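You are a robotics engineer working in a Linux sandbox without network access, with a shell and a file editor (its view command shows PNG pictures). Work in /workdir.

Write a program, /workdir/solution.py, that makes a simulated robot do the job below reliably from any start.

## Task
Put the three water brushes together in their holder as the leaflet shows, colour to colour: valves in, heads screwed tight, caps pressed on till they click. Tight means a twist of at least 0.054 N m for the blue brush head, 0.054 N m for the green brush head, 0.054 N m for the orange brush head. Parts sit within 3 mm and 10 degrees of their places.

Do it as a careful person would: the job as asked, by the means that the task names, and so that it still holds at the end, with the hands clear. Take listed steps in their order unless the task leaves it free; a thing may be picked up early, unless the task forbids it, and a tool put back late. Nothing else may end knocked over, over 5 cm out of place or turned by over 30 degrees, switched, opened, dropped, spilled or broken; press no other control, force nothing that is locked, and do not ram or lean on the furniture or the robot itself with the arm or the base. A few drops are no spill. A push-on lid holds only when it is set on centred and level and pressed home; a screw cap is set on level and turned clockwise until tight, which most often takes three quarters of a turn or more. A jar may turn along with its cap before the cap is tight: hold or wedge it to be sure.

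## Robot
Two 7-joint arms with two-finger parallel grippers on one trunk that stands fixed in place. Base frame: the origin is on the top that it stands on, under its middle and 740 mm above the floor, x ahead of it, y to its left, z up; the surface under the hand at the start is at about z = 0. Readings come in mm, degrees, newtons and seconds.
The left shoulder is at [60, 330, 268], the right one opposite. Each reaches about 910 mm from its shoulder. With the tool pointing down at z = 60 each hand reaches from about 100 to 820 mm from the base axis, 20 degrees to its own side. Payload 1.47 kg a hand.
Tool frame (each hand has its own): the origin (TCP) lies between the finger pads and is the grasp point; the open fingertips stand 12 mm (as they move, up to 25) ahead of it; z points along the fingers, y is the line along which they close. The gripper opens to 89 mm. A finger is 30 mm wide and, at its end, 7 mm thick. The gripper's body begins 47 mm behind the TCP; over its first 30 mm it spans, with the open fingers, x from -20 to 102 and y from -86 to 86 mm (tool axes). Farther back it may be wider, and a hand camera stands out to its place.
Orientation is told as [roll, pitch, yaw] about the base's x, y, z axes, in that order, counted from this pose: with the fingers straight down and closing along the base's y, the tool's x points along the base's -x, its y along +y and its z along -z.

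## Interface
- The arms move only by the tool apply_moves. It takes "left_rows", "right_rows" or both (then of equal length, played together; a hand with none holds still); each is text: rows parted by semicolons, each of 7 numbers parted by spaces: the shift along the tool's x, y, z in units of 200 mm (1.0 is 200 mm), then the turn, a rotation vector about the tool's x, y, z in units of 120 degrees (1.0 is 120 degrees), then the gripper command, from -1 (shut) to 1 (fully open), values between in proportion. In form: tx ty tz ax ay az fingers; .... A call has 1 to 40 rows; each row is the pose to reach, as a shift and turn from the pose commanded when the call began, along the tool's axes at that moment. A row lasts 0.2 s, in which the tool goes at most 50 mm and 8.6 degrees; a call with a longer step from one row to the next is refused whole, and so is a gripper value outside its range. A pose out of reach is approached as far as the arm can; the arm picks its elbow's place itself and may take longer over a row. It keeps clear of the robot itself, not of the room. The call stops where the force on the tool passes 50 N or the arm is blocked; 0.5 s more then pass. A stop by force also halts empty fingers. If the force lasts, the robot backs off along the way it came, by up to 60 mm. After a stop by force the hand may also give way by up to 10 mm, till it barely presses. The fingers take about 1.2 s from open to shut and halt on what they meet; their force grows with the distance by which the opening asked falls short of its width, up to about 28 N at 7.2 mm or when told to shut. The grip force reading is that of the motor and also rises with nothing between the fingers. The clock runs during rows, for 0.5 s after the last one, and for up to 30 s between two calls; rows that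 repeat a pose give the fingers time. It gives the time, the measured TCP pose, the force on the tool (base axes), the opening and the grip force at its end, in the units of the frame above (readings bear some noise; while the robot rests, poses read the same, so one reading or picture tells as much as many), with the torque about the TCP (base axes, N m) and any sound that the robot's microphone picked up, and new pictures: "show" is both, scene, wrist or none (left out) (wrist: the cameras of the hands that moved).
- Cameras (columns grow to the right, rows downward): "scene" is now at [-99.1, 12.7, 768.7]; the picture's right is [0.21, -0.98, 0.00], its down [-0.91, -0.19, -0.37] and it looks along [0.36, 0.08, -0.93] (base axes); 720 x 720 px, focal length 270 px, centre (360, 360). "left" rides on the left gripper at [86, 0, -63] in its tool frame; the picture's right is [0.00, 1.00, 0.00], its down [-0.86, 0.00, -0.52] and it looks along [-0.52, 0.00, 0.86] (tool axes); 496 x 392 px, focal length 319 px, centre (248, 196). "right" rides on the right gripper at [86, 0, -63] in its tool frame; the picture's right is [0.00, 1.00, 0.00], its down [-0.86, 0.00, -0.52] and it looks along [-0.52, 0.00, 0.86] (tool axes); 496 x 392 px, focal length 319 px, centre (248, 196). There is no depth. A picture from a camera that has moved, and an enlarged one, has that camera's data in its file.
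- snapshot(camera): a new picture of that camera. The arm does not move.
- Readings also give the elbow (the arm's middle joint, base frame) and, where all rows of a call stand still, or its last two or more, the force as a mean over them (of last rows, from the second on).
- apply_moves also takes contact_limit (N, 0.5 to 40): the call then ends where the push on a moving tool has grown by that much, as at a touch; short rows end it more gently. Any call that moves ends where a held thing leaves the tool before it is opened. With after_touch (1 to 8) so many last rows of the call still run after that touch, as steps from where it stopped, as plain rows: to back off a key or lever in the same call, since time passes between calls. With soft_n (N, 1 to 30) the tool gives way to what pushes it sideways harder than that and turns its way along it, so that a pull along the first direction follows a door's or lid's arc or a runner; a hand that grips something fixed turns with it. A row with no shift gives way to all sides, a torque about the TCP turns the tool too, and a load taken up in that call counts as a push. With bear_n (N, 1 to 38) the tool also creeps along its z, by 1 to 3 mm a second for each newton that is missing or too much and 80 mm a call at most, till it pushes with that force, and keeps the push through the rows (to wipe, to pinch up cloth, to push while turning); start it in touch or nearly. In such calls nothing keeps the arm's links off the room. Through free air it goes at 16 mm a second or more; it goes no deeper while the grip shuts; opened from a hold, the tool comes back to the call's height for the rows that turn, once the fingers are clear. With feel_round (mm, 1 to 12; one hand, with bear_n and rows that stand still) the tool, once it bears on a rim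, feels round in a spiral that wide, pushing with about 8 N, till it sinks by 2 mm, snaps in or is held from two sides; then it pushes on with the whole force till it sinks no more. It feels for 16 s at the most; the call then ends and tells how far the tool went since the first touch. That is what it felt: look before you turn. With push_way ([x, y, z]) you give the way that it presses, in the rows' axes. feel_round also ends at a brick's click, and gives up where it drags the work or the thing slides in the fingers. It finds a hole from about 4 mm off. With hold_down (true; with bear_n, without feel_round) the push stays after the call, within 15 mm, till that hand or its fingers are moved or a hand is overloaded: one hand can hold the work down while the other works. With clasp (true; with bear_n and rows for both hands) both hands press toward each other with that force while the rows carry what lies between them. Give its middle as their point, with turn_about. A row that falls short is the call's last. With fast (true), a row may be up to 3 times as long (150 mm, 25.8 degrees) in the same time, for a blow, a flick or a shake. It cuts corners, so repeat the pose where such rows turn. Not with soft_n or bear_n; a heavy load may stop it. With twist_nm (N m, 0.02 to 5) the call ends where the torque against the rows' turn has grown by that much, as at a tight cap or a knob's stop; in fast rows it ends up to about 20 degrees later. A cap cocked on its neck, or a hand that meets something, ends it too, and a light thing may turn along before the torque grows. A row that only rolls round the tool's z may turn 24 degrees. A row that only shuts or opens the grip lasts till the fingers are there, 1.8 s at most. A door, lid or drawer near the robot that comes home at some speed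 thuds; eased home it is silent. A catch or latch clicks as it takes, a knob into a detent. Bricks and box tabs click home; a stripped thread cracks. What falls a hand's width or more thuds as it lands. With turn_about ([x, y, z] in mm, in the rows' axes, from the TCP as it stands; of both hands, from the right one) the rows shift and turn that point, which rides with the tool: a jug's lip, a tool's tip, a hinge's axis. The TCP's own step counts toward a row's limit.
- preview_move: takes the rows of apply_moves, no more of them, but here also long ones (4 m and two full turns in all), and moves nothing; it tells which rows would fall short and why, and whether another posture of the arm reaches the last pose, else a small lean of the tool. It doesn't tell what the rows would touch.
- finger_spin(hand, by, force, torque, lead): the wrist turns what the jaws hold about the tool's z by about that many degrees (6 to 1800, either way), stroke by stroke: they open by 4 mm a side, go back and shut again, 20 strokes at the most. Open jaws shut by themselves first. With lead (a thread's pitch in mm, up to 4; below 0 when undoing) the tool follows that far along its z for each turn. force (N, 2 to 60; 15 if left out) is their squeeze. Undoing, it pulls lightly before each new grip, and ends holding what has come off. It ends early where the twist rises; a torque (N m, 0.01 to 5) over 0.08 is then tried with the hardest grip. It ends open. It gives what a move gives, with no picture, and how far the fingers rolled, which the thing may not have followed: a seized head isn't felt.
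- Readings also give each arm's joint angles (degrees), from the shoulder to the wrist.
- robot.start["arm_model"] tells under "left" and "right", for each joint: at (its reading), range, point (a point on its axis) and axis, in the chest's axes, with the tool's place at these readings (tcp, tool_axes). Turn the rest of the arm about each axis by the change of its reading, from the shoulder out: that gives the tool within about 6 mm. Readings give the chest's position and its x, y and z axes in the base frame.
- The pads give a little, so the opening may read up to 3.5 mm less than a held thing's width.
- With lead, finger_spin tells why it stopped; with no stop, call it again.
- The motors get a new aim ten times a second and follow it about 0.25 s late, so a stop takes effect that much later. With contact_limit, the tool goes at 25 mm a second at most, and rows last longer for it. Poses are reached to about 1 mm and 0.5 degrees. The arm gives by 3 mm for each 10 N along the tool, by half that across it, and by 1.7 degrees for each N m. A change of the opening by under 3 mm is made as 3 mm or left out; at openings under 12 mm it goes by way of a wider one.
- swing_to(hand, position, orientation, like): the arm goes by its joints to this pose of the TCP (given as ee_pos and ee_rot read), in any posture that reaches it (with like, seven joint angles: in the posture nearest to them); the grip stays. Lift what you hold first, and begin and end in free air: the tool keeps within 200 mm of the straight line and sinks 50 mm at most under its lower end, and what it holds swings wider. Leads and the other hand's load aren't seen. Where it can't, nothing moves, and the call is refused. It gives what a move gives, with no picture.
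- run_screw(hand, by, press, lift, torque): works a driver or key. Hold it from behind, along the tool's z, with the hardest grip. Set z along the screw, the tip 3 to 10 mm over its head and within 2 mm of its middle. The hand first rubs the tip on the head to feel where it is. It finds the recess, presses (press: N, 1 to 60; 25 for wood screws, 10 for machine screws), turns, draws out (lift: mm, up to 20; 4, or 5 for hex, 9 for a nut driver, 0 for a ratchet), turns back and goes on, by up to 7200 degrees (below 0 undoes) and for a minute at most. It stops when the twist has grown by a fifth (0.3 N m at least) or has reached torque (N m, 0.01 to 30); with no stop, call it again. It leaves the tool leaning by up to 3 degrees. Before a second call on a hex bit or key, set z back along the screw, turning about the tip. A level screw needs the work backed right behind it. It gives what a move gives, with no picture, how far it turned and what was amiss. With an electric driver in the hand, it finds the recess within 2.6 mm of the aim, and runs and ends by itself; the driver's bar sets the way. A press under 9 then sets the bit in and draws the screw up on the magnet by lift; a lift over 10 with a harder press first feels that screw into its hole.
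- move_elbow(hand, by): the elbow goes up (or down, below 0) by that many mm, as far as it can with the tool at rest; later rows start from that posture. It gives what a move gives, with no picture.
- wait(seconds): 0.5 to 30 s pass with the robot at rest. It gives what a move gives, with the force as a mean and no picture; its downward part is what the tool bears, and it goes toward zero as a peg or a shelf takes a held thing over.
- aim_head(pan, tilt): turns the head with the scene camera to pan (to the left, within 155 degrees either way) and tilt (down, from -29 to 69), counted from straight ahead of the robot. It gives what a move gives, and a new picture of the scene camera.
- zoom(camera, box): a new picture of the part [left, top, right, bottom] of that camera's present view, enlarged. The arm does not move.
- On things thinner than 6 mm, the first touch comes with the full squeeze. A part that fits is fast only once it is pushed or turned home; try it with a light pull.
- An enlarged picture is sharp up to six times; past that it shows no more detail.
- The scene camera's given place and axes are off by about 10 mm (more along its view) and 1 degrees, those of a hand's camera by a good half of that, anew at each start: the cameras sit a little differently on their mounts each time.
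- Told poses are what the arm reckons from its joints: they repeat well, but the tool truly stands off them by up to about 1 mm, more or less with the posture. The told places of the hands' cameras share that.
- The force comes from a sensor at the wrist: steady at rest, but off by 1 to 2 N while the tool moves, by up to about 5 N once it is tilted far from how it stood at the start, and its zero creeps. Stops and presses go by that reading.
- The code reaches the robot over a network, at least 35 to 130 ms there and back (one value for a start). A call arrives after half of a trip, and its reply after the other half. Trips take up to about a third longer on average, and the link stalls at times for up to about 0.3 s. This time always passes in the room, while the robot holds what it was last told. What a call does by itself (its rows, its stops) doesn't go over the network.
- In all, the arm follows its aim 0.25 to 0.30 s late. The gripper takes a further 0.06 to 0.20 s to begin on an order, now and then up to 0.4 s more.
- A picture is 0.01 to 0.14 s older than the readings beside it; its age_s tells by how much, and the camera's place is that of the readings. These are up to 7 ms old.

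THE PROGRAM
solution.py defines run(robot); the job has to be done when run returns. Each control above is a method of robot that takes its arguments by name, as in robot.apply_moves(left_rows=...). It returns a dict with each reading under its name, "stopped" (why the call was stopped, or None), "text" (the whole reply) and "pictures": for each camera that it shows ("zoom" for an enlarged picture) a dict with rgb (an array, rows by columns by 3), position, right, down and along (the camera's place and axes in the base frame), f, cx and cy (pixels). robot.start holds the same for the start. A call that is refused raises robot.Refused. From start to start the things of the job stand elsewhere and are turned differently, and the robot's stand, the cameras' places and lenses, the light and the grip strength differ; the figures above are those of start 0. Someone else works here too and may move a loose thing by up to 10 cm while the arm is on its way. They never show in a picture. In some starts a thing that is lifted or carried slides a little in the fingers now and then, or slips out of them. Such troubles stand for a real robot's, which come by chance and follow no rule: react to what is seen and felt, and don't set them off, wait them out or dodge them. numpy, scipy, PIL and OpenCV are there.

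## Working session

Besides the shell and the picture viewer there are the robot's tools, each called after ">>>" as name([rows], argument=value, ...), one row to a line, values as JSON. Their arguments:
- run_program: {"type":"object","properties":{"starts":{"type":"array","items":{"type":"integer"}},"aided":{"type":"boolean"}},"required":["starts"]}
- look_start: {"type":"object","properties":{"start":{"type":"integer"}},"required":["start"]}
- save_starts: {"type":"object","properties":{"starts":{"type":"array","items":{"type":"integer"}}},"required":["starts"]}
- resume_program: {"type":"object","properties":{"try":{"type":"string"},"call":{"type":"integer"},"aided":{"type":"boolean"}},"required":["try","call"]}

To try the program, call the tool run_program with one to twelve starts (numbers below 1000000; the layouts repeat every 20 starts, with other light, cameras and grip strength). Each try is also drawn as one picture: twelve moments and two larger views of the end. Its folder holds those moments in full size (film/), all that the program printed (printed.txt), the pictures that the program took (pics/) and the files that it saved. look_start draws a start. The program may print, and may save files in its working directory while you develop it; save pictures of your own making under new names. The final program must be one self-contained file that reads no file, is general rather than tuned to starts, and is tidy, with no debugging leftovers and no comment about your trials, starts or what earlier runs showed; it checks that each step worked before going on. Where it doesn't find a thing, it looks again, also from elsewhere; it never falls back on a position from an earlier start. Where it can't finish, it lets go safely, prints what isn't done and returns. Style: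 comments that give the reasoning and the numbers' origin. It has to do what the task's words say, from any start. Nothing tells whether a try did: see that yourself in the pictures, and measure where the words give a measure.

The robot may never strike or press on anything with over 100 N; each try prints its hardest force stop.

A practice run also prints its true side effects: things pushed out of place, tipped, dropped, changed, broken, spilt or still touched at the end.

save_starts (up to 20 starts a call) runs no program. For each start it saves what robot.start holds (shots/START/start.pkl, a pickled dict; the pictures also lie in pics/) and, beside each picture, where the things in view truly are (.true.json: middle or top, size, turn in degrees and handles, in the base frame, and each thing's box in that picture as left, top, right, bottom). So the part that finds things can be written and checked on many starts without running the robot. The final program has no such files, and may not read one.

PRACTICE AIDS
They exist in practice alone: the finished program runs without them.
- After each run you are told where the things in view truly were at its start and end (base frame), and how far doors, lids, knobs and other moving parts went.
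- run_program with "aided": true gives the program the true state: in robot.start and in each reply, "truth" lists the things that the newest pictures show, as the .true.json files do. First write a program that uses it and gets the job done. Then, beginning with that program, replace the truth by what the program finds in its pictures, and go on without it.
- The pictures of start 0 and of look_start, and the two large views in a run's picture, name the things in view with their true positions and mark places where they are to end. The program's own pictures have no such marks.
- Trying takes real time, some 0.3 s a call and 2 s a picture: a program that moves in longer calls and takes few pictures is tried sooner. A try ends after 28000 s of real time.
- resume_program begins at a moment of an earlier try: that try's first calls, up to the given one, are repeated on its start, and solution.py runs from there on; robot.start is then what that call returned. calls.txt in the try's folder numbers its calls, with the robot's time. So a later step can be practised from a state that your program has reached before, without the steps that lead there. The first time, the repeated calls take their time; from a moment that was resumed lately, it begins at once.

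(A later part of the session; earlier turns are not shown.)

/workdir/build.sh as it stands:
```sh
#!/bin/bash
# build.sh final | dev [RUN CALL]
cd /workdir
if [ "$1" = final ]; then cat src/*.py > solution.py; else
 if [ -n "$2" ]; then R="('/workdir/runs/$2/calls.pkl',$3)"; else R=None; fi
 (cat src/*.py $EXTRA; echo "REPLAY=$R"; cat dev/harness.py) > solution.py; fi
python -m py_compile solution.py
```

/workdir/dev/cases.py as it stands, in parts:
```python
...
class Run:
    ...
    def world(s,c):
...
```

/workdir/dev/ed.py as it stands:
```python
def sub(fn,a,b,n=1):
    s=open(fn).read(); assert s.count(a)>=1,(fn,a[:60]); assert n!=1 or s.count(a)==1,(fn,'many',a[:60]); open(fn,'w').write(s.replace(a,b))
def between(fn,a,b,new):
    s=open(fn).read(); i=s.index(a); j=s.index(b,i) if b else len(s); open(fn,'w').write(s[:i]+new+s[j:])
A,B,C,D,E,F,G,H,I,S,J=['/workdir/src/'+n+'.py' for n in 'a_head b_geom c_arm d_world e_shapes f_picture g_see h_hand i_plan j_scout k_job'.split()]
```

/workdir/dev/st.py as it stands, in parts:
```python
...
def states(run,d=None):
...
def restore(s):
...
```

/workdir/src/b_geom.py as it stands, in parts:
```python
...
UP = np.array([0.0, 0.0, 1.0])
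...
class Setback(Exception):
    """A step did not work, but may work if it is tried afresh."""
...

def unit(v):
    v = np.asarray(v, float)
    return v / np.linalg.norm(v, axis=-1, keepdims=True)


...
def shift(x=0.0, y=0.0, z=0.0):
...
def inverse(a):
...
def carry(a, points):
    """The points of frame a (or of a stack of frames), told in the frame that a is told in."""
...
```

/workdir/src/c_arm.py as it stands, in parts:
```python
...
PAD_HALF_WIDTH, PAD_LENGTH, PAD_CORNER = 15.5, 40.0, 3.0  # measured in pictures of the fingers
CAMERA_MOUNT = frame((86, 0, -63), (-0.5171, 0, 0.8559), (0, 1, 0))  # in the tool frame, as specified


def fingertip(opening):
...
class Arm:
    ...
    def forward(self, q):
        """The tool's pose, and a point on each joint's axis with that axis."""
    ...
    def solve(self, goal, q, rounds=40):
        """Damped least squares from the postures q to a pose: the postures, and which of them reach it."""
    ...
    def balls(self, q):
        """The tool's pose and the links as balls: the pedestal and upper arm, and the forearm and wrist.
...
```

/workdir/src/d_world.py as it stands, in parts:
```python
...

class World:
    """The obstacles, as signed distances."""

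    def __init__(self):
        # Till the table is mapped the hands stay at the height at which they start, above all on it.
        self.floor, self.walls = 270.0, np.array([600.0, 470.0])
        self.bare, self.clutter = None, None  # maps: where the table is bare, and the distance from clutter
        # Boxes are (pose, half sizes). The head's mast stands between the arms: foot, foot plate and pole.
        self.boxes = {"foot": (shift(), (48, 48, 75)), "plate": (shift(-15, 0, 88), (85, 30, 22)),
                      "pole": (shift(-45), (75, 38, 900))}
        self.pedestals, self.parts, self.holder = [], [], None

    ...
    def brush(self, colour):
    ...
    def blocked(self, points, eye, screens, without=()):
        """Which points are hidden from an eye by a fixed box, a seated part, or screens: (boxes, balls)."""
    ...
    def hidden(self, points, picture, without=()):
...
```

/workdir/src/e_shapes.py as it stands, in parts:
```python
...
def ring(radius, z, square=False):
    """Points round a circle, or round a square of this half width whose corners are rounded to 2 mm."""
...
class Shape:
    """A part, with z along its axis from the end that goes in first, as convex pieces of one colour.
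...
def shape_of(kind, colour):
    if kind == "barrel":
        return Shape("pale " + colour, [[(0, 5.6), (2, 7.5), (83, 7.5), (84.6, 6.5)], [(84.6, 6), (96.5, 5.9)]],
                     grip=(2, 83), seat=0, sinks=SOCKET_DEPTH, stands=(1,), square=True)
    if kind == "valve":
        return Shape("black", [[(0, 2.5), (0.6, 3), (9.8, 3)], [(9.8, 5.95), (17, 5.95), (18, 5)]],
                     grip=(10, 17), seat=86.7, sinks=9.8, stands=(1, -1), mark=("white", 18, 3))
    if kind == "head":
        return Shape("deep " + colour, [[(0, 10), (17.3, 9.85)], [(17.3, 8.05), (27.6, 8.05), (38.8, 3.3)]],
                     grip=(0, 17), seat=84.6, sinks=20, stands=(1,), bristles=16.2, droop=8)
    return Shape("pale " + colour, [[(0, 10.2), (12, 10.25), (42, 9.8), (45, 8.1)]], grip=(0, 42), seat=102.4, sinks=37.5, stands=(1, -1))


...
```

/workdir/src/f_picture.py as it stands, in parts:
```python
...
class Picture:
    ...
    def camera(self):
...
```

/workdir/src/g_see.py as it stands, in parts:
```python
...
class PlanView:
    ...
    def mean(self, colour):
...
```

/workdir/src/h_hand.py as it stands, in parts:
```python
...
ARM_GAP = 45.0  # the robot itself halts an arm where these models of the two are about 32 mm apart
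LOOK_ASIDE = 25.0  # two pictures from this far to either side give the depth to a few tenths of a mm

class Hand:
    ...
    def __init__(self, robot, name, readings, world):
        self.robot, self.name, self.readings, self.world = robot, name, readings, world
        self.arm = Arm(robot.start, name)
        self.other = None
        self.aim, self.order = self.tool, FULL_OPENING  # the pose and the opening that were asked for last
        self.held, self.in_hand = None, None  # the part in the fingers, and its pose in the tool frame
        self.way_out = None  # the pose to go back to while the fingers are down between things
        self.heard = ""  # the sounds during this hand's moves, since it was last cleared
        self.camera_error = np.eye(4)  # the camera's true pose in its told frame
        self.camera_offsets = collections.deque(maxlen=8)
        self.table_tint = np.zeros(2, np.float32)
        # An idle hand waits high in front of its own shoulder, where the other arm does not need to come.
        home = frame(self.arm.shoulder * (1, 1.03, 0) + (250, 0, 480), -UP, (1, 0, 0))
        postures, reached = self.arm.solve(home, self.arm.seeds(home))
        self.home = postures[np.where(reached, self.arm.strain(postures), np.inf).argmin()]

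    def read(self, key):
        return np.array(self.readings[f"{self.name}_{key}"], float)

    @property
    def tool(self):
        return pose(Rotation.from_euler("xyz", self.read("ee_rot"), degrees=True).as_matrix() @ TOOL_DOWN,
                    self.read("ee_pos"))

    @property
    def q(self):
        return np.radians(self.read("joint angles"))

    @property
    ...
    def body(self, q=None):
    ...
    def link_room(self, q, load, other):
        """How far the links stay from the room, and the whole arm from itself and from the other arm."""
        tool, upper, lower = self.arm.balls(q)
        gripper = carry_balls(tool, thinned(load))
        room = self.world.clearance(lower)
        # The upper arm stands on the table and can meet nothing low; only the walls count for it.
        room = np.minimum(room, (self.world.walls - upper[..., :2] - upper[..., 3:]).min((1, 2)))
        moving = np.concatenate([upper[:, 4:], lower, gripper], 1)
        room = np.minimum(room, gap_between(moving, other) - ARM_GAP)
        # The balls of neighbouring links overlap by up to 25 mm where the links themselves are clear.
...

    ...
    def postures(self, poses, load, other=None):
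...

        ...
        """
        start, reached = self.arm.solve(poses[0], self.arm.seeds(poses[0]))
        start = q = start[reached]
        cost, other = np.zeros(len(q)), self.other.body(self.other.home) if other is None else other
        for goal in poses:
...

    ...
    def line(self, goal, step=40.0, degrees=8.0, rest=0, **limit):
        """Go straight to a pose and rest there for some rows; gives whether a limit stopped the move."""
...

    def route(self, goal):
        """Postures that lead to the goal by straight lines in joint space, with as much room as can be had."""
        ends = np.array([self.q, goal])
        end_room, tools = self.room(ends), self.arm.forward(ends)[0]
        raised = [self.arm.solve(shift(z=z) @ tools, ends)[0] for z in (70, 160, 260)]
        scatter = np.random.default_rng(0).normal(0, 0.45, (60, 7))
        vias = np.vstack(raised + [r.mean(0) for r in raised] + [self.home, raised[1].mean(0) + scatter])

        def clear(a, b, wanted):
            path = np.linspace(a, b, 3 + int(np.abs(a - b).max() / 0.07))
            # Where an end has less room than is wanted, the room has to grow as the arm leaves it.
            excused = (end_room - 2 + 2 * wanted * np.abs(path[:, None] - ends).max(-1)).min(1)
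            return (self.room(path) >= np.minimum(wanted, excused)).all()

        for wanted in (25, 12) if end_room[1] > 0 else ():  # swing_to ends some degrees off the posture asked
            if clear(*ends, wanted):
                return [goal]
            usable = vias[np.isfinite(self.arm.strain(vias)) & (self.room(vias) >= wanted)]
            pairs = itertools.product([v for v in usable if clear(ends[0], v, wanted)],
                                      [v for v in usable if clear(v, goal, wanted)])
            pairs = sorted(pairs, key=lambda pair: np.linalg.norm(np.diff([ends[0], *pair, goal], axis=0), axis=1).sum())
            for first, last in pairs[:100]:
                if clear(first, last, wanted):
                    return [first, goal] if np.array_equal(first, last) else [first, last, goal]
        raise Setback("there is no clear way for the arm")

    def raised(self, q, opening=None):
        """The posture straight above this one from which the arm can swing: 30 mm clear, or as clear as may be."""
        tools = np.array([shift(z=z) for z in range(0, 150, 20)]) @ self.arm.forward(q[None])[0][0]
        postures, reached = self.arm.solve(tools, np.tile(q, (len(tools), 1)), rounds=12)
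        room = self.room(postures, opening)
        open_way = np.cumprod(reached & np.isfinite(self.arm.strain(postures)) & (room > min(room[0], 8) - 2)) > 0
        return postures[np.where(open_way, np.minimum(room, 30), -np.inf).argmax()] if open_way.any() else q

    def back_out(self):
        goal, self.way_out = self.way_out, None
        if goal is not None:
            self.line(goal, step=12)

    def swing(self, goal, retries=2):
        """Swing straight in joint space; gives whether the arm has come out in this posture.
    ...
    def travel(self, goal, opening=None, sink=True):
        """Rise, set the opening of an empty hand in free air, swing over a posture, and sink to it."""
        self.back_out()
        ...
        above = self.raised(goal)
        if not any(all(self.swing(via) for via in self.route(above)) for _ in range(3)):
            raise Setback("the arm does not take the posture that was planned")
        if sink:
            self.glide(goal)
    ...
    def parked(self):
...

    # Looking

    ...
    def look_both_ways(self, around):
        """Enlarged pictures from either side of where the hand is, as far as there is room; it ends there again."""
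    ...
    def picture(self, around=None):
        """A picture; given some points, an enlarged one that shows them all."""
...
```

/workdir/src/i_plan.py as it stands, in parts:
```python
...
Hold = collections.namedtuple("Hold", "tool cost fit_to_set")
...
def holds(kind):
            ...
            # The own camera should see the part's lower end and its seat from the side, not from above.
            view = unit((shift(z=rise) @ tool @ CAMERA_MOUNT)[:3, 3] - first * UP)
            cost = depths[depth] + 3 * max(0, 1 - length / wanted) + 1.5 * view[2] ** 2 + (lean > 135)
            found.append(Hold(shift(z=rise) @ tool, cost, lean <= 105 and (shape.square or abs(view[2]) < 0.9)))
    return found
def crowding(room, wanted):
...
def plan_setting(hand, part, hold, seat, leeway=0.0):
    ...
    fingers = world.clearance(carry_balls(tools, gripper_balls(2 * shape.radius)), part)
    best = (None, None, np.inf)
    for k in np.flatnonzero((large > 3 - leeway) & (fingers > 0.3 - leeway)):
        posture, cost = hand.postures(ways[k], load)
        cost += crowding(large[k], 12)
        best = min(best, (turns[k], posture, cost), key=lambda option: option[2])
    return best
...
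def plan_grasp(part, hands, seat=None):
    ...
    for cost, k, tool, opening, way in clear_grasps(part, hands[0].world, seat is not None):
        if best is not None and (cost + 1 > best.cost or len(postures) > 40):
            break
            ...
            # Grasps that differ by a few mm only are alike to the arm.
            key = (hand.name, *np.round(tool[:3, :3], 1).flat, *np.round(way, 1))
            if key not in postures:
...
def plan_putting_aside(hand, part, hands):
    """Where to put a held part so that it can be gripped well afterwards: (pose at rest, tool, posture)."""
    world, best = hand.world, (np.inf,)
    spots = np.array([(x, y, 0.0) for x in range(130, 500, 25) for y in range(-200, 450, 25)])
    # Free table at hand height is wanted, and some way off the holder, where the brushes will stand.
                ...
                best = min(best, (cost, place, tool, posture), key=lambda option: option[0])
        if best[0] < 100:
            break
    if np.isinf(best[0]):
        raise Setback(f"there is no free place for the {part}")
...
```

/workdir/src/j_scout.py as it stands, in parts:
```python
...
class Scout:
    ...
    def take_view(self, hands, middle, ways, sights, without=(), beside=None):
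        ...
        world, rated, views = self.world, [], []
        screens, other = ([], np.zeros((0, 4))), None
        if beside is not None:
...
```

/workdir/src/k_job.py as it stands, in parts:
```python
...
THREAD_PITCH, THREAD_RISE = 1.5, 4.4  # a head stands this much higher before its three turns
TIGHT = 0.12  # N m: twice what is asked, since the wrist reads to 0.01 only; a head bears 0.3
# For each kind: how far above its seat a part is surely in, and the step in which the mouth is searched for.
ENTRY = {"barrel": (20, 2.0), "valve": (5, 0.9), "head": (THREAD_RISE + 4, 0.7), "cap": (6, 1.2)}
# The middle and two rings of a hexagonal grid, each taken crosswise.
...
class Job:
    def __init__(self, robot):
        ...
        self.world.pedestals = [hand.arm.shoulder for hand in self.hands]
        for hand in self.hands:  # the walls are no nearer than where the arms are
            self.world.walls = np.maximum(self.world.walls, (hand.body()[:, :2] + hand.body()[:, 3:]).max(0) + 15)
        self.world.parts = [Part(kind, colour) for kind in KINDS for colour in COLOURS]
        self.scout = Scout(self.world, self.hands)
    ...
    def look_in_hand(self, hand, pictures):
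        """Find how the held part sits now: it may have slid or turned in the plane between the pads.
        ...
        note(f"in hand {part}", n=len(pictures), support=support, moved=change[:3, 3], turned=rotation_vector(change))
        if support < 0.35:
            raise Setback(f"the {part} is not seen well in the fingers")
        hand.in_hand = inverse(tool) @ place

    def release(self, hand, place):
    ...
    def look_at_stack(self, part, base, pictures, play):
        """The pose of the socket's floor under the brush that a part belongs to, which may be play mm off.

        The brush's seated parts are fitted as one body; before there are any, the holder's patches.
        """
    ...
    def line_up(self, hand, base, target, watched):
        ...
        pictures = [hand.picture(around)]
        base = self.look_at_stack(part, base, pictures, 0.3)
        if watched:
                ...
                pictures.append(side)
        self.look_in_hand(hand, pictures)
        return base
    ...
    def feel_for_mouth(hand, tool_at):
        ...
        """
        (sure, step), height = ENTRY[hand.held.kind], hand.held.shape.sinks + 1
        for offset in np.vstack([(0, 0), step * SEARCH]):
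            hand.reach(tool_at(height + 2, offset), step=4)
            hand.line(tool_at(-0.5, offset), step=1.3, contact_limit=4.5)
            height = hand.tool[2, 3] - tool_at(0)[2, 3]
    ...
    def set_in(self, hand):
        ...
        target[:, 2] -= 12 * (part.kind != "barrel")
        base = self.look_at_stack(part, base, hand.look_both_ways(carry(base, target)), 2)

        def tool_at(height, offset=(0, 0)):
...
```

```bash
cd /workdir; cat src/g_see.py
```

```text
# ---------------------------------------------------------------------------------------------------
# Finding things on the table
# ---------------------------------------------------------------------------------------------------

MAP_POINTS = MAP_CORNER + MAP_CELL * np.moveaxis(np.indices(MAP_SHAPE), 0, -1)
# The holder's frame lies in its top, at the middle socket, with the colour patches on the -x side.
PATCHES = [("deep " + colour, box_corners((6.5, 16, 0)) + (-17.5, (k - 1) * SOCKET_PITCH, 0))
           for k, colour in enumerate(COLOURS)]
BOARD = [("pale orange", box_corners(BOARD_HALF))]


def outline_of(pieces, mark=None):
    def outline(place, picture):
        found = silhouette(pieces, place, picture)
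        if mark is not None and unit(picture.camera[:3, 3] - carry(place, mark[1])[0]) @ place[:3, 2] > 0.4:
            found += silhouette([mark], place, picture)
        return found
    return outline


class PlanView:
    """Wide pictures laid on a surface over the map, given by its heights."""

    def __init__(self, pictures, heights, world):
        self.points = np.dstack([MAP_POINTS, np.broadcast_to(heights, MAP_SHAPE)])
        self.views = []
        for picture in pictures:
            pixels = picture.project(self.points).astype(np.float32)
            shown = picture.inside(pixels)
            hidden = shown[2::4, 2::4].copy()  # every fourth cell is enough to find what is hidden
            hidden[hidden] = world.hidden(self.points[2::4, 2::4][hidden], picture)
            hidden = cv2.resize(hidden.astype(np.uint8), MAP_SHAPE[::-1], interpolation=cv2.INTER_NEAREST)
            self.views.append((picture, pixels, shown & (cv2.dilate(hidden, disc(2)) == 0)))
        self.count = np.sum([shown for _, _, shown in self.views], 0)

    def each(self, colour):
        return [picture.sample(picture.likeness[colour], pixels) * shown for picture, pixels, shown in self.views]

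    def mean(self, colour):
        return (np.sum(self.each(colour), 0) / (self.count + 0.3)).astype(np.float32)


def best_match(pieces, maps, yaws):
    """Where the pieces, seen from above, are most filled with their colours and least surrounded by them.

    Gives each cell's best score, up to 1, and the yaw that has it.
    """
    size = int(max(np.linalg.norm(corners[:, :2], axis=1).max() for _, corners in pieces) / MAP_CELL) + 6
    scores = []
    for yaw in yaws:
        parts = []
        for colour in maps:
            inner = np.zeros((2 * size + 1,) * 2, np.uint8)
            for corners in (corners for name, corners in pieces if name == colour):
                cells = carry(turn(z=yaw), corners)[:, 1::-1] / MAP_CELL + size
                cv2.fillConvexPoly(inner, cv2.convexHull(np.round(cells * 16).astype(np.int32)), 1, shift=4)
            around = cv2.dilate(inner, disc(8 / MAP_CELL)) - cv2.dilate(inner, disc(2 / MAP_CELL))
            parts.append(cv2.filter2D(maps[colour], -1, inner / inner.sum() - around / around.sum()))
        scores.append(np.min(parts, 0))
    return np.max(scores, 0), np.asarray(yaws)[np.argmax(scores, 0)]


def find_fixture(pieces, height, pictures, world, yaws):
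    """The pose of a large thing that stands level, or None."""
    view = PlanView(pictures, height, world)
    score, yaw = best_match(pieces, {colour: view.mean(colour) for colour, _ in pieces}, yaws)
    cell = np.unravel_index(score.argmax(), MAP_SHAPE)
    start = shift(*MAP_POINTS[cell], height) @ turn(z=yaw[cell])
    place, support = fit(outline_of(pieces), start, pictures, (6, 6, 0.5, 0.1, 0.1, 4), (7, 5, 3, 2), world.hidden)
    return place if score.max() > 0.25 and support > 0.3 else None


def add_holder(world, place):
    world.holder = place
    world.boxes["holder"] = (place @ shift(z=-HOLDER_HALF[2]), HOLDER_HALF)
    for side in (-1, 1):  # the metal tabs by which it is bolted down, and their bolts
        foot = place @ shift(0, side * (HOLDER_HALF[1] + 10), -2 * HOLDER_HALF[2])
        world.boxes[f"tab {side}"], world.boxes[f"bolt {side}"] = (foot, (11, 10, 2.5)), (foot, (4, 4, 6))


def add_board(world, place, pictures):
    """The peg board has a row of holes, a row of thin pegs and a row of thick ones."""
    def darkness(side):
        holes = carry(place, [(side * PEG_PITCH, k * PEG_PITCH, BOARD_HALF[2]) for k in (-1, 0, 1)])[None]
        return sum((p.sample(p.rgb, p.project(holes)).sum(-1) * p.inside(p.project(holes))).sum() for p in pictures)

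    world.boxes["board"] = (place, BOARD_HALF)
    for row, k in itertools.product((0, max((-1, 1), key=darkness)), (-1, 0, 1)):
        peg = place @ shift(row * PEG_PITCH, k * PEG_PITCH, -BOARD_HALF[2])
        world.boxes[f"peg {abs(row)} {k}"] = (peg, (6.5, 6.5, PEG_TOP) if row else (5, 5, PEG_TOP))


def map_table(world, pictures):
    """Where the pictures show bare table; it ends at the walls."""
    bare = np.any([cv2.blur(value, (3, 3)) > 0.6 for value in PlanView(pictures, 0, world).each("table")], 0)
    labels, _ = ndimage.label(cv2.morphologyEx(bare.astype(np.uint8), cv2.MORPH_OPEN, disc(6 / MAP_CELL)))
    world.bare = labels == np.bincount(labels[labels > 0]).argmax()
    for axis in (0, 1):
        world.walls[axis] = MAP_CORNER[axis] + MAP_CELL * np.flatnonzero(world.bare.sum(1 - axis) > 15).max()
    world.floor = 0.0
    map_clutter(world)


def map_clutter(world):
    """Whatever is neither bare table nor known is clutter, unless it is as small as a loose part."""
    points = np.dstack([MAP_POINTS, np.full(MAP_SHAPE, 8.0)])
    known = world.bare | (world.box_distance(points) < 25) | (world.part_distance(points) < 5)
    for pedestal in world.pedestals:
        known |= np.linalg.norm(MAP_POINTS - pedestal[:2], axis=-1) < 90
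    clutter = cv2.morphologyEx((~known).astype(np.uint8), cv2.MORPH_OPEN, disc(26 / MAP_CELL))
    clutter = cv2.dilate(clutter, disc(16 / MAP_CELL)).astype(bool) & ~known  # gives back the rounded corners
    world.bare |= known & (world.part_distance(points) < 5)
    world.clutter = MAP_CELL * (ndimage.distance_transform_edt(~clutter) - ndimage.distance_transform_edt(clutter))


def resting_poses(shape, foot, yaws):
    """How a part may rest over this point of the ground: lying (a head on its base and tip), or standing."""
    axes = [heading(yaw) - UP * np.sin(np.radians(shape.droop)) for yaw in yaws]
    lying = [frame(foot + UP * shape.rest_height, axis, UP) for axis in axes]
    standing = [frame(foot + UP * shape.length / 2, way * UP, heading(yaws[0])) for way in shape.stands]
    return [place @ shift(z=-shape.length / 2) for place in lying + standing]


class Search:
    """Looks for parts in wide pictures, on the table and on top of the peg board and the holder."""

    def __init__(self, pictures, world):
        self.pictures, self.world = pictures, world
        self.ground = world.ground(MAP_POINTS)
        self.low, self.high = (PlanView(pictures, self.ground + z, world) for z in (8, 18))
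        # A part that lies close by clutter is at first taken for a piece of it, so its fringe counts half.
        fringe = (world.clutter > -18) & (world.clutter < 5) & ((world.walls - MAP_POINTS).min(-1) > 5)
        self.open = np.maximum(world.fixed_distance(self.low.points) > 1, 0.5 * fringe).astype(np.float32)

    def spots(self, part):
        """Where there is something of the part's colour and size: (score, foot, yaw), the best first."""
        shape, found = part.shape, []
        lying = resting_poses(shape, np.zeros(3), [0])[0]
        cues = [([(colour, carry(lying, corners)) for colour, corners in shape.pieces], self.low, 1.0)]
        if shape.mark:  # dark specks are many, so the white dot counts for more
            cues = [([("dot", ring(4, 0))], self.high, 1.0), (cues[0][0], self.low, 0.7)]
        others = np.minimum(*(self.world.part_distance(view.points, part) for view in (self.low, self.high)))
        for pieces, view, weight in cues:
            colour = pieces[0][0]
            score, yaw = best_match(pieces, {colour: view.mean(colour) * (self.open > 0)}, range(0, 360, 10))
            score *= weight * self.open * (others > 3)
            for _ in range(5):
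                cell = np.unravel_index(score.argmax(), MAP_SHAPE)
                found.append((score[cell], np.r_[MAP_POINTS[cell], self.ground[cell]], yaw[cell]))
                score[np.linalg.norm(MAP_POINTS - MAP_POINTS[cell], axis=-1) < 5 + shape.length / 3] = 0
        return sorted((entry for entry in found if entry[0] > 0.1), key=lambda entry: -entry[0])


def fit_part(part, start, pictures, hidden, spread, reaches, slack=0.7):
    """Fit a part that may be off by spread = (mm level, mm in height, degrees)."""
    shape, (level, height, lean) = part.shape, spread
    moves = np.where(np.abs(start[2, :3]) > 0.7, height, level)
    return fit(outline_of(shape.pieces, shape.mark), start, pictures,
               (*moves, lean, lean, lean / 3 if shape.square else 1e-3), reaches, hidden, shape.length / 2, slack)


def likeliest(part, fits):
    # From above a valve's outline fits as well upside down, but upright it accounts for the dot too.
    return max(fits, key=lambda found: found[1] + (0.1 * found[0][2, 2] if part.shape.mark else 0))


def best_pose(part, foot, yaw, pictures, world, slack=0.7):
    """Try every way in which the part may rest there: the pose that fits best, and its support."""
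    yaws = yaw + np.arange(0, 360, 60 if part.kind == "valve" else 180)
    pictures = [p for p in pictures if p.inside(p.project(foot))]
    fits = [fit_part(part, start, pictures, world.hidden, (4, 2, 10), (6, 4, 2.5, 1.5, 1, 0.7), slack)
            for start in resting_poses(part.shape, foot, yaws)]
    return likeliest(part, fits)


def bedded(shape, place, world):
    """A fitted pose set right by the rule that things rest on something, mostly in a usual way."""
    middle, axis = carry(place, [(0, 0, shape.length / 2)])[0], place[:3, 2]
    usual = max(resting_poses(shape, middle * (1, 1, 0), [np.degrees(np.arctan2(axis[1], axis[0]))]),
                key=lambda option: option[:3, 2] @ axis)
    if usual[:3, 2] @ axis > np.cos(np.radians(5)):
        place = pose(usual[:3, :3], middle) @ shift(z=-shape.length / 2)
    if not shape.square and abs(axis[2]) < 0.9:
        place = frame(place[:3, 3], place[:3, 2], UP)
    along = np.linspace(0, shape.length, 25)
    under = carry(place, along[:, None] * UP)
    gaps = under[:, 2] - shape.radius_at(along) * np.sqrt(1.001 - place[2, 2] ** 2) - world.ground(under[:, :2])
    gap = gaps[gaps > -6].min(initial=6)
    return shift(z=-gap if gap < 3.5 else 0) @ place
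```

```bash
cd /workdir; cp -r src /tmp/src_017; cat > /tmp/e1.py <<'EOF'
exec(open('/workdir/dev/ed.py').read())
# 1
sub(I,"""        if best is not None and (cost + 1 > best.cost or len(postures) > 40):""","""        if best is not None and (cost + 1 > best.cost or len(postures) > 60):""")
sub(I,"""*np.round(tool[:3, :3], 1).flat, *np.round(way, 1))""","""*np.round(tool[:3, :3], 1).flat, *np.round(tool[:3, 3] / 12), *np.round(way, 1))""")
# 2
sub(H,"""LOOK_ASIDE = 25.0""","""ELBOW_GAP = 30.0  # the robot picks the elbow's place itself, and knows nothing of the walls
LOOK_ASIDE = 25.0""")
sub(H,"""        room = np.minimum(room, (self.world.walls - upper[..., :2] - upper[..., 3:]).min((1, 2)))
""","""        for balls, gap in ((upper, 0), (upper[:, 8:], ELBOW_GAP), (lower[:, :4], ELBOW_GAP)):
            room = np.minimum(room, (self.world.walls - balls[..., :2] - balls[..., 3:]).min((1, 2)) - gap)
""")
sub(G,"""np.flatnonzero(world.bare.sum(1 - axis) > 15).max()
""","""np.flatnonzero(world.bare.sum(1 - axis) > 15).max() - 6
""")
sub(D,"np.array([600.0, 470.0])","np.array([600.0, 484.0])")
# 3
between(H,"    def route(self, goal):","    def raised(",'''    def route(self, goal):
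        """Postures that lead to the goal by straight lines in joint space, with as much room as can be had.

        Trees of such lines grow from both ends till they meet: towards raised postures, then at random.
        """
        ends, chance = np.array([self.q, goal]), np.random.default_rng(0)
        end_room, tools = self.room(ends), self.arm.forward(ends)[0]
        raised = np.vstack([self.arm.solve(shift(z=z) @ tools, ends)[0] for z in (70, 160, 260)])
        scatter = raised[chance.integers(6, size=240)] + chance.normal(0, 1, (240, 7)) * chance.uniform(0.3, 1, (240, 1))
        targets = np.vstack([raised[2:4].mean(0), raised, self.home, raised[2:4].mean(0) + chance.normal(0, 0.45, (30, 7)), scatter])
        targets = np.clip(targets, *(self.arm.ease + np.radians((9, -9))).T)

        def stretch(a, b):
            """How far it is clear from a towards b."""
            path = np.linspace(a, b, 3 + int(np.abs(a - b).max() / 0.07))
            # Where an end has less room than is wanted, the room has to grow as the arm leaves it.
            excused = (end_room - 2 + 2 * wanted * np.abs(path[:, None] - ends).max(-1)).min(1)
            return path[np.cumprod(self.room(path[1:]) >= np.minimum(wanted, excused[1:])).sum()]

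        def grow(tree, target):
            branch = min(tree, key=lambda one: np.linalg.norm(one[-1] - target))
            tree.append(branch + [stretch(branch[-1], target)])
            return tree[-1][-1]

        def shortened(way):
            farthest = next(k for k in range(len(way) - 1, 0, -1) if k == 1 or np.allclose(stretch(way[0], way[k]), way[k]))
            return [way[farthest]] + (shortened(way[farthest:]) if farthest < len(way) - 1 else [])

        # swing_to ends some degrees off the posture asked, which takes up to 12 mm.
        for wanted, tries in ((25, 40), (12, len(targets))) if end_room[1] > 0 else ():
            trees = [[[ends[0]]], [[goal]]]
            for k, target in enumerate([goal, *targets[:tries]]):
                tip = grow(trees[k % 2], target)
                if np.allclose(grow(trees[1 - k % 2], tip), tip):
                    return shortened(trees[0][-1] + trees[1][-1][-2::-1])
        raise Setback("there is no clear way for the arm")

''')
# 4
sub(H,"""        if not any(all(self.swing(via) for via in self.route(above)) for _ in range(3)):
            raise Setback("the arm does not take the posture that was planned")
""","""        for _ in range(4):  # an arm that comes out of a swing otherwise than planned needs a new route
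            if all(self.swing(via) for via in self.route(above)) or self.stands_like(above):
                break
        else:
            raise Setback("the arm does not take the posture that was planned")
""")
between(H,"    @property\n    def parked(self):","    # Looking",'''    def stands_like(self, q):
        """With the upper arm upright, quite different joint angles give the same shape."""
        return np.linalg.norm(self.body(q) - self.body(), axis=1).max() < 55

    def park(self):
        if not self.stands_like(self.home):
            self.travel(self.home)

    def go_to(self, goal, opening=None, sink=True):
        """Travel with the other arm out of the way; if this one hems it in, this one leaves first."""
        try:
            self.other.park()
        except Setback:
            self.park()
            self.other.park()
        self.travel(goal, opening, sink)

''')
sub(J,"""        for hand in self.hands:
            with contextlib.suppress(Setback):
                hand.park()""","""        for hand in self.hands:
            with contextlib.suppress(Setback):
                hand.go_to(hand.home)""")
# 5
sub(J,'''# For each kind: how far above its seat a part is surely in, and the step in which the mouth is searched for.
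ENTRY = {"barrel": (20, 2.0), "valve": (5, 0.9), "head": (THREAD_RISE + 4, 0.7), "cap": (6, 1.2)}''',
'''# For each kind: how far above its seat a part is surely in, the step in which the mouth is searched for,
# and the push in N. A barrel needs a firm one to slide down the chamfer of its socket, which cannot give way.
ENTRY = {"barrel": (20, 1.0, 12), "valve": (5, 0.9, 4.5), "head": (THREAD_RISE + 4, 0.7, 4.5), "cap": (6, 1.2, 4.5)}''')
sub(J,"(sure, step), height = ENTRY","(sure, step, push), height = ENTRY")
sub(J,"hand.line(tool_at(-0.5, offset), step=1.3, contact_limit=4.5)","hand.line(tool_at(-0.5, offset), step=1.3, contact_limit=push)")
# 6
sub(J,'''        """The pose of the socket's floor under the brush that a part belongs to, which may be play mm off.

''','''        """The pose of the socket's floor under a part's brush, which may be play mm off; None if it is hidden.

''')
sub(J,'''        if support < 0.35:
            raise Setback(f"the place for the {part} is not seen well")
        return place
''','''        return place if support > 0.35 else None
''')
between(J,"        base = self.look_at_stack(part, base, pictures, 0.3)","        self.look_in_hand(hand, pictures)",'''        seen = self.look_at_stack(part, base, pictures, 0.3)
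        base = base if seen is None else seen
        if watched:
            side = hand.other.picture(around)
            seen = self.look_at_stack(part, base, [side], 3)
            if seen is not None:
                # The two arms' ideas of a place differ by about 2 mm; the seat tells by how much.
                side.told = shift(*(base - seen)[:3] @ (*part.shape.mouth, 1)) @ side.told
                pictures.append(side)
''')
sub(J,"""        base = self.look_at_stack(part, base, hand.look_both_ways(carry(base, target)), 2)
""","""        seen = self.look_at_stack(part, base, hand.look_both_ways(carry(base, target)), 2)
        base = base if seen is None else seen  # the holder is bolted down, so its place stays good to 2 mm
""")
# 9
sub(I,"""    world, best = hand.world, (np.inf,)
""","""    world, best, usable = hand.world, (np.inf,), 0
""")
sub(I,"""        if best[0] < 100:
            break
""","""        usable += best[0] < 100
        if best[0] < 3 + usable:  # the longer the search, the less choosy
            break
""")
EOF
python /tmp/e1.py; ./build.sh dev; cat dev/data.py | head -60; cat dev/replay.py
```

```text
import glob,pickle,numpy as np,cv2,os
SRC=''.join(open(f).read() for f in sorted(glob.glob('/workdir/src/*.py')))
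exec(SRC)
np.set_printoptions(precision=2,suppress=True,linewidth=190)
def load_calls(path):
    out=[]
    with open(path,'rb') as f:
        while True:
            try: c=pickle.load(f)
            except Exception: break
            if isinstance(c[2],dict):
                for p in c[2]['pictures'].values(): p['rgb']=cv2.imdecode(p['rgb'],1)
            out.append(c)
    return out
def survey(n):
    C=load_calls(f'/workdir/runs/0{13 if n<10 else 14}_start{n}/calls.pkl'); wide=[];zoom=[];truth={}; rd=dict(C[0][2])
    for name,kw,r in C:
        if not isinstance(r,dict): continue
        rd.update(r)
        for t in r.get('truth') or []: truth[(t['name'],*np.round(np.array(t['centre'][:2])/1))]=t
        if name=='snapshot': wide.append((kw['camera'],r['pictures'][kw['camera']],dict(rd)))
        if name=='zoom': zoom.append((kw['camera'],r['pictures']['zoom'],dict(rd)))
    T=[]
    for t in truth.values():
        if not any(u['name']==t['name'] and np.linalg.norm(np.subtract(u['centre'],t['centre']))<9 for u in T): T.append(t)
    return C[0][2],wide,zoom,T

class FakeRobot:
    def __init__(s,start): s.start=start
def rig(start):
    rd=dict(start); world=World(); r=FakeRobot(start)
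    L,R=[Hand(r,n,rd,world) for n in('left','right')]; L.other,R.other=R,L; world.pedestals=[L.arm.shoulder,R.arm.shoulder]
    return rd,world,{'left':L,'right':R}
def pictures_of(n):
    st,wide,zoom,T=survey(n); rd,world,H=rig(st); W=[];Z=[]
    for out,src in((W,wide),(Z,zoom)):
        for h,p,r in src: rd.update(r); out.append(Picture(p,H[h]))
    for h in H.values():
        own=[p for p in W if p.hand is h]
        g=np.dstack([MAP_POINTS,np.zeros(MAP_SHAPE)])[50:210:4,75:435:4]
        h.table_tint=np.median(np.vstack([tint(p.sample(p.rgb,p.project(g)))[p.inside(p.project(g))] for p in own]),0)
        calibrate(h,own)
    return world,H,W,Z,T
def loadw(n):
    world,H,W,Z,T=pictures_of(n); w,cal=pickle.load(open(f'/tmp/w{n}.pkl','rb'))
    world.__dict__.update(w.__dict__); world.parts=[]
    for k,h in H.items(): h.camera_error,h.table_tint=cal[k]
    return world,H,W,Z,T
def overlay(p,shape,P,size=240,r=None,col=(255,0,255)):
    c=p.project(carry(P,[(0,0,shape.length/2)]))[0]; r=r or (shape.length/2+8)*p.focal/np.linalg.norm(P[:3,3]-p.camera[:3,3]); S=size/2/r
    im=cv2.warpAffine(p.rgb,np.array([[S,0,size/2-S*c[0]],[0,S,size/2-S*c[1]]]),(size,size),flags=cv2.INTER_CUBIC).clip(0,255).astype(np.uint8)
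    for _,pts,_ in outline_of(shape.pieces,shape.mark)(P,p):
        for a in (p.project(carry(P,pts))-c)*S+size/2: cv2.circle(im,(int(round(a[0])),int(round(a[1]))),0,col,-1)
    return im
def sheet(ims,cols,path='/workdir/pics/m.png'):
    ims=ims+[ims[0]*0]*(-len(ims)%cols)
    cv2.imwrite(path,np.vstack([np.hstack(ims[i:i+cols]) for i in range(0,len(ims),cols)])[...,::-1])
def note(*a,**k): pass
# replay.py RUN [CALLS]: runs the present dev solution.py on the recorded replies (only valid while it makes the same calls); output in /tmp/replay/RUN
import sys,os,pickle,shutil
run_=sys.argv[1]; d='/tmp/replay/'+run_; shutil.rmtree(d,ignore_errors=True); os.makedirs(d); os.chdir(d)
src=open('/workdir/solution.py').read().replace('REPLAY=None',f"REPLAY=('/workdir/runs/{run_}/calls.pkl',{sys.argv[2] if len(sys.argv)>2 else None})")
g={}; exec(compile(src,'solution.py','exec'),g)
class R:
    class Refused(Exception): pass
    def __getattr__(s,n): print('END OF RECORD',n); raise SystemExit
g['run'](R())
```

```bash
cd /workdir; export OMP_NUM_THREADS=1; cat > dev/t20.py <<'EOF'
exec(open('/workdir/dev/st.py').read())
import time
for run_ in ('017_start0','017_start3','017_start5'):
    seen=set()
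    for s in states(run_):
        if s['what']!='route': continue
        world,H=restore(s); h=H[s['hands'][0][0]]; goal=s['kw']['goal']
        key=tuple(np.degrees(np.r_[h.q,goal]).round(-1))
        if key in seen: continue
        seen.add(key); t=time.time()
        try: r=h.route(goal); out=f'{len(r)} vias, length {np.abs(np.diff([h.q]+r,axis=0)).max(1).sum():.1f}'
        except Setback: out='NO WAY'
        print(run_,s['call'],h.name,np.degrees(h.q).round(),np.degrees(goal).round(),h.room(np.array([h.q,goal])).round(),'other home' if h.other.stands_like(h.other.home) else 'other out',out,f'{time.time()-t:.1f}s',flush=True)
print('home',[(np.degrees(h.home).round(),h.room(h.home[None]).round()) for h in H.values()])
EOF
python dev/t20.py
```

```text
017_start0 46 left [ -6. -33.  24. 158.  18.  87. 113.] [ 95. -11.  51. 154. -18.  87. 152.] [101.  29.] other home NO WAY 8.1s
017_start0 164 left [-44. -45.  28. 154.  16.  81. 150.] [ 84. -16.  51. 165. -13.  65. 154.] [ 19. -31.] other home NO WAY 0.1s
017_start0 324 right [ 62.  42.  14.  79. -20. 103. -12.] [ -2. -35.  -0. 105.  -0. 110.  -2.] [  3. 175.] other out 5 vias, length 3.2 2.7s
017_start0 523 right [ -2. -34.  -0. 105.  -0. 110.  -2.] [-20. -47. 109.  75.   4. 109. -87.] [188.  20.] other out 4 vias, length 4.2 2.2s
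017_start0 690 right [  2. -16.  12. 161.  66.  71. 112.] [ 76. -14.  34. 169. -35.  64. 155.] [75. 33.] other home 5 vias, length 3.6 0.5s
017_start0 690 right [  2. -16.  12. 161.  66.  71. 112.] [ 91. -14.  17. 169. -39.  67. 157.] [75. 35.] other home 5 vias, length 3.8 0.6s
017_start0 690 right [  2. -16.  12. 161.  66.  71. 112.] [ 58. -19.  54. 170. -28.  61. 150.] [75. 32.] other home 5 vias, length 3.5 1.2s
017_start3 787 right [ 81.  13.  -2. 127. -93.  48. -46.] [ -2. -35.  -0. 105.  -0. 110.  -2.] [ 34. 175.] other out 3 vias, length 3.4 3.5s
017_start5 418 right [ -2. -35.  -0. 105.   0. 110.  -2.] [ 81. -19.  -5. 152. -65.  33. -25.] [188.  10.] other out NO WAY 10.1s
017_start5 418 right [ -2. -35.  -0. 105.   0. 110.  -2.] [ 39. -24.  34. 150. -44.  25.   1.] [188.  25.] other out NO WAY 9.8s
017_start5 418 right [ -2. -35.  -0. 105.   0. 110.  -2.] [  54.  -26.   18.  165. -113.   19.   14.] [188.  31.] other out 4 vias, length 6.0 5.0s
017_start5 418 right [ -2. -35.  -0. 105.   0. 110.  -2.] [  30.  -24.   68.  172. -123.   51.  126.] [188.  34.] other out 4 vias, length 5.0 9.5s
017_start5 589 left [ -2. -34.  -0. 105.   0. 110.  -2.] [  55.  -39.   25.  150.  -24.   78. -126.] [113. -77.] other out NO WAY 0.1s
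017_start5 1055 left [ 70.  29.   3. 108. -42.  95. -29.] [ -2. -34.  -0. 105.  -0. 110.  -2.] [ 36. 134.] other out 2 vias, length 1.8 2.7s
home [(array([ -2., -34.,  -0., 105.,  -0., 110.,  -2.]), array([134.])), (array([ -2., -34.,  -0., 105.,  -0., 110.,  -2.]), array([133.]))]
```

```bash
cd /workdir; export OMP_NUM_THREADS=1; cat > /tmp/e2.py <<'EOF'
exec(open('/workdir/dev/ed.py').read())
sub(E,'''    return Shape("pale " + colour, [[(0, 10.2), (12, 10.25), (42, 9.8), (45, 8.1)]], grip=(0, 42), seat=102.4, sinks=37.5, stands=(1, -1))''',
'''    # A cap's way in is counted from the tip of the head's cone; the bristles pass with 5 mm of play.
    return Shape("pale " + colour, [[(0, 10.2), (12, 10.25), (42, 9.8), (45, 8.1)]],
                 grip=(0, 42), seat=102.4, sinks=22, stands=(1, -1))''')
between(I,"            view = unit((shift(z=rise)","            found.append(Hold(",'''            camera = shift(z=rise) @ tool @ CAMERA_MOUNT
            view, below = unit(camera[:3, 3] - first * UP), carry(inverse(camera), -np.arange(0, 31, 6)[:, None] * UP)
            cost = 1.5 * view[2] ** 2 + 3 * (np.abs(below[:, 1]) > CAMERA_SPREAD * below[:, 2]).mean()
            cost += depths[depth] + 3 * max(0, 1 - length / wanted) + (lean > 135)
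''')
sub(C,'''(0, 1, 0))  # in the tool frame, as specified
''','''(0, 1, 0))  # in the tool frame, as specified
CAMERA_SPREAD = 196 / 319  # half the height of its picture over its focal length
''')
sub(I,'''        cost += crowding(large[k], 12)
''','''        eye = (shift(z=shape.sinks + 8) @ tools[k] @ CAMERA_MOUNT)[:3, 3]
        cost += crowding(large[k], 12) + 3 * world.blocked(mouth, eye, NO_SCREENS, world.brush(part.colour)).mean()
''')
sub(I,'''    best = (None, None, np.inf)
    for k in np.flatnonzero((large''','''    best, mouth = (None, None, np.inf), carry(seat, ring(shape.radius, shape.sinks)[::4])
    for k in np.flatnonzero((large''')
sub(D,'''

class World:''','''
NO_SCREENS = ([], np.zeros((0, 4)))


class World:''')
sub(S,"screens, other = ([], np.zeros((0, 4))), None","screens, other = NO_SCREENS, None")
sub(H,'''        self.heard = ""  #''','''        self.dead_ends = np.zeros((0, 7))  # postures to which no way was found
        self.heard = ""  #''')
sub(H,'''        start = q = start[reached]
''','''        start = q = start[reached & (np.abs(start[:, None] - self.dead_ends).max(-1) > 0.5).all(1)]
''')
sub(H,'''            self.other.park()
        self.travel(goal, opening, sink)
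''','''            self.other.park()
        try:
            self.travel(goal, opening, sink)
        except DeadEnd:
            self.dead_ends = np.vstack([self.dead_ends, goal])
            raise
''')
sub(H,'raise Setback("there is no clear way for the arm")','raise DeadEnd("there is no clear way for the arm")')
sub(B,'''def unit(v):''','''class DeadEnd(Setback):
    """No way to a posture was found."""


def unit(v):''')
EOF
python /tmp/e2.py; ./build.sh dev; ls /tmp/w*.pkl /tmp/q*.pkl | wc -l; time python dev/t15.py 'range(20)'
```

```text
40
0 -- l75+7.5 l60-9.7 l45+0.0 l30+0.5 l30+0.6 r60+0.8 r45+7.1 -- r90+1.1 r75+3.4 -- 45s
      orange barrel at [312. 247.   8.] tilt 90 any grasp: 0.1
      blue barrel at [121. 201.   8.] tilt 90 any grasp: 2.1
      blue head at [140. -75.   8.] tilt 98 any grasp: 5.4
      blue cap at [212. 139.  12.] tilt 85 any grasp: 0.4
1 -- l45+2.7 l60-4.1 l45+0.2 r45+0.2 l15+0.3 r60+0.7 l75-10.2 l45+0.2 r90+1.9 l60+0.4 l75+6.9 47s
      orange barrel at [411. 209.   8.] tilt 90 any grasp: 0.0
      green head at [156. -10.   8.] tilt 98 any grasp: 1.0
2 l45+2.3 l60+0.5 -- r30+0.6 r45+0.1 r45+0.5 r60+2.1 l60+0.9 l60+1.8 l60+0.1 r75+2.6 l45+0.6 33s
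      blue barrel at [459. 296.   8.] tilt 90 any grasp: 1.0
3 r45+2.4 l60+1.6 l60+3.4 l45+0.1 l45+0.0 l45+0.0 l60+0.7 r60+7.8 l45+1.4 r90+1.8 l75+2.3 l75+0.3 28s
4 l75-4.3 r45+1.5 l45+4.7 l45+0.1 l45+0.7 l45+0.1 r75+2.2 l60+1.0 l45+0.9 r90+1.4 l75+7.7 r45+1.6 33s
5 l45+1.6 l60+1.6 l45+1.2 l45+0.0 r15+1.0 l45+0.1 -- l45+2.7 l60+1.5 r75+1.2 r75+2.3 r90+3.0 34s
      orange head at [ 444. -171.    8.] tilt 98 any grasp: None
6 l60+5.0 l75-5.0 l45+4.8 l45+0.2 l45+0.7 l45+0.1 -- -- -- r60+1.0 -- l60+0.4 23s
      orange head at [383. -80.   8.] tilt 98 any grasp: None
      green head at [175. 216.   8.] tilt 98 any grasp: 1.0
      blue head at [ 376. -220.    8.] tilt 98 any grasp: None
      green cap at [332.  24.  10.] tilt 90 any grasp: None
7 -- l60+6.7 l60+6.1 l30+0.3 r45+0.2 r45+0.5 r60+2.2 l60+1.1 l45+0.6 r75+0.2 l90+6.4 l60+1.2 38s
      orange barrel at [392. 250.   8.] tilt 90 any grasp: 1.0
8 r60+1.0 l45+1.8 l60-4.3 l45+0.1 r45+0.2 l45+0.2 -- l60+5.5 r45+3.2 l45+0.1 l75+4.9 l60+1.1 26s
      orange head at [227.  -6.   8.] tilt 98 any grasp: 0.2
9 l45+1.9 l60+0.7 l45+2.0 l45+0.1 l45+0.0 l30+0.5 r60+0.9 -- l60+3.7 r90+0.8 l75+3.7 l60+3.0 26s
      green head at [325. 243.   8.] tilt 98 any grasp: 0.1
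10 r60+1.1 l60+3.3 l60+3.2 r15+0.4 l45+0.8 r15+0.4 -- l60+0.9 -- l60+0.7 l75+1.2 r60+0.5 22s
      orange head at [369.  19.   8.] tilt 98 any grasp: None
      blue head at [308. 107.   8.] tilt 98 any grasp: 3.5
11 l60+3.3 l45+1.1 l45+2.5 l45+0.1 r45+0.1 r45+0.7 r60+3.4 l60+4.6 -- l45+0.5 l60+0.4 l60+4.2 29s
      blue head at [ 310. -199.    8.] tilt 98 any grasp: 1.9
12 l60+2.0 l75-6.6 l60+3.9 r45+0.1 l15+0.3 l45+0.2 r60+4.9 -- l60+5.0 l45+0.2 l45+0.8 l45+0.4 25s
      green head at [295. 291.  10.] tilt 91 any grasp: None
13 -- l45+0.9 l45+1.8 r45+0.2 r45+0.8 r45+0.2 -- -- l45+1.4 r45+0.2 l75+5.5 l75+0.8 33s
      orange barrel at [411. 286.   8.] tilt 90 any grasp: 0.6
      orange head at [319. 111.   8.] tilt 98 any grasp: 2.4
      green head at [473. 110.   8.] tilt 98 any grasp: 1.8
14 r45+2.4 l60+5.3 l60+4.2 l45+0.1 r15+0.3 l45+0.0 l60+4.3 -- r45+11.4 r45+0.5 l75+0.5 l75+7.1 39s
      green head at [145. 151.   8.] tilt 98 any grasp: 1.5
      blue head at [ 110. -178.    8.] tilt 98 any grasp: 5.6
15 r60+1.1 l75-4.2 l45+3.0 l45+0.0 l45+0.0 r45+0.1 -- l60+0.7 -- l75+6.3 -- r75+1.8 24s
      orange head at [221. 185.   8.] tilt 98 any grasp: 0.3
      blue head at [412. 182.   8.] tilt 98 any grasp: 3.1
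      green cap at [321. 131.  10.] tilt 90 any grasp: None
16 l60+2.8 l60+4.3 l60+4.9 l45+0.4 l45+0.1 l45+0.0 l75+3.1 -- -- r90+1.2 l45+0.2 l60+2.1 24s
      green head at [207. 204.   8.] tilt 98 any grasp: 2.9
      blue head at [207. 148.   8.] tilt 98 any grasp: 2.9
17 l45+2.1 l60+2.9 l45+1.8 r15+0.6 l45+0.2 l45+1.0 r60+3.0 -- l60+1.3 -- -- r60+0.9 23s
      green head at [433. 249.   8.] tilt 98 any grasp: 1.3
      orange cap at [309. 163.  10.] tilt 90 any grasp: 0.1
      green cap at [437. 170.  10.] tilt 90 any grasp: 0.7
18 l60+5.1 l60+2.1 l45+2.7 r15+0.5 r15+0.4 l45+0.0 r90-4.4 l60+0.5 l60+3.6 l75+1.2 l45+0.9 r60+0.5 30s
19 l60+0.9 l60+2.5 l60+2.5 r15+0.6 r45+0.1 l45+0.4 r90-3.7 r60+4.3 -- r60+0.2 l75+1.0 r60+0.5 30s
      blue head at [472. -13.   8.] tilt 98 any grasp: 0.3
real	5m41.897s
user	10m57.496s
sys	0m2.521s
```

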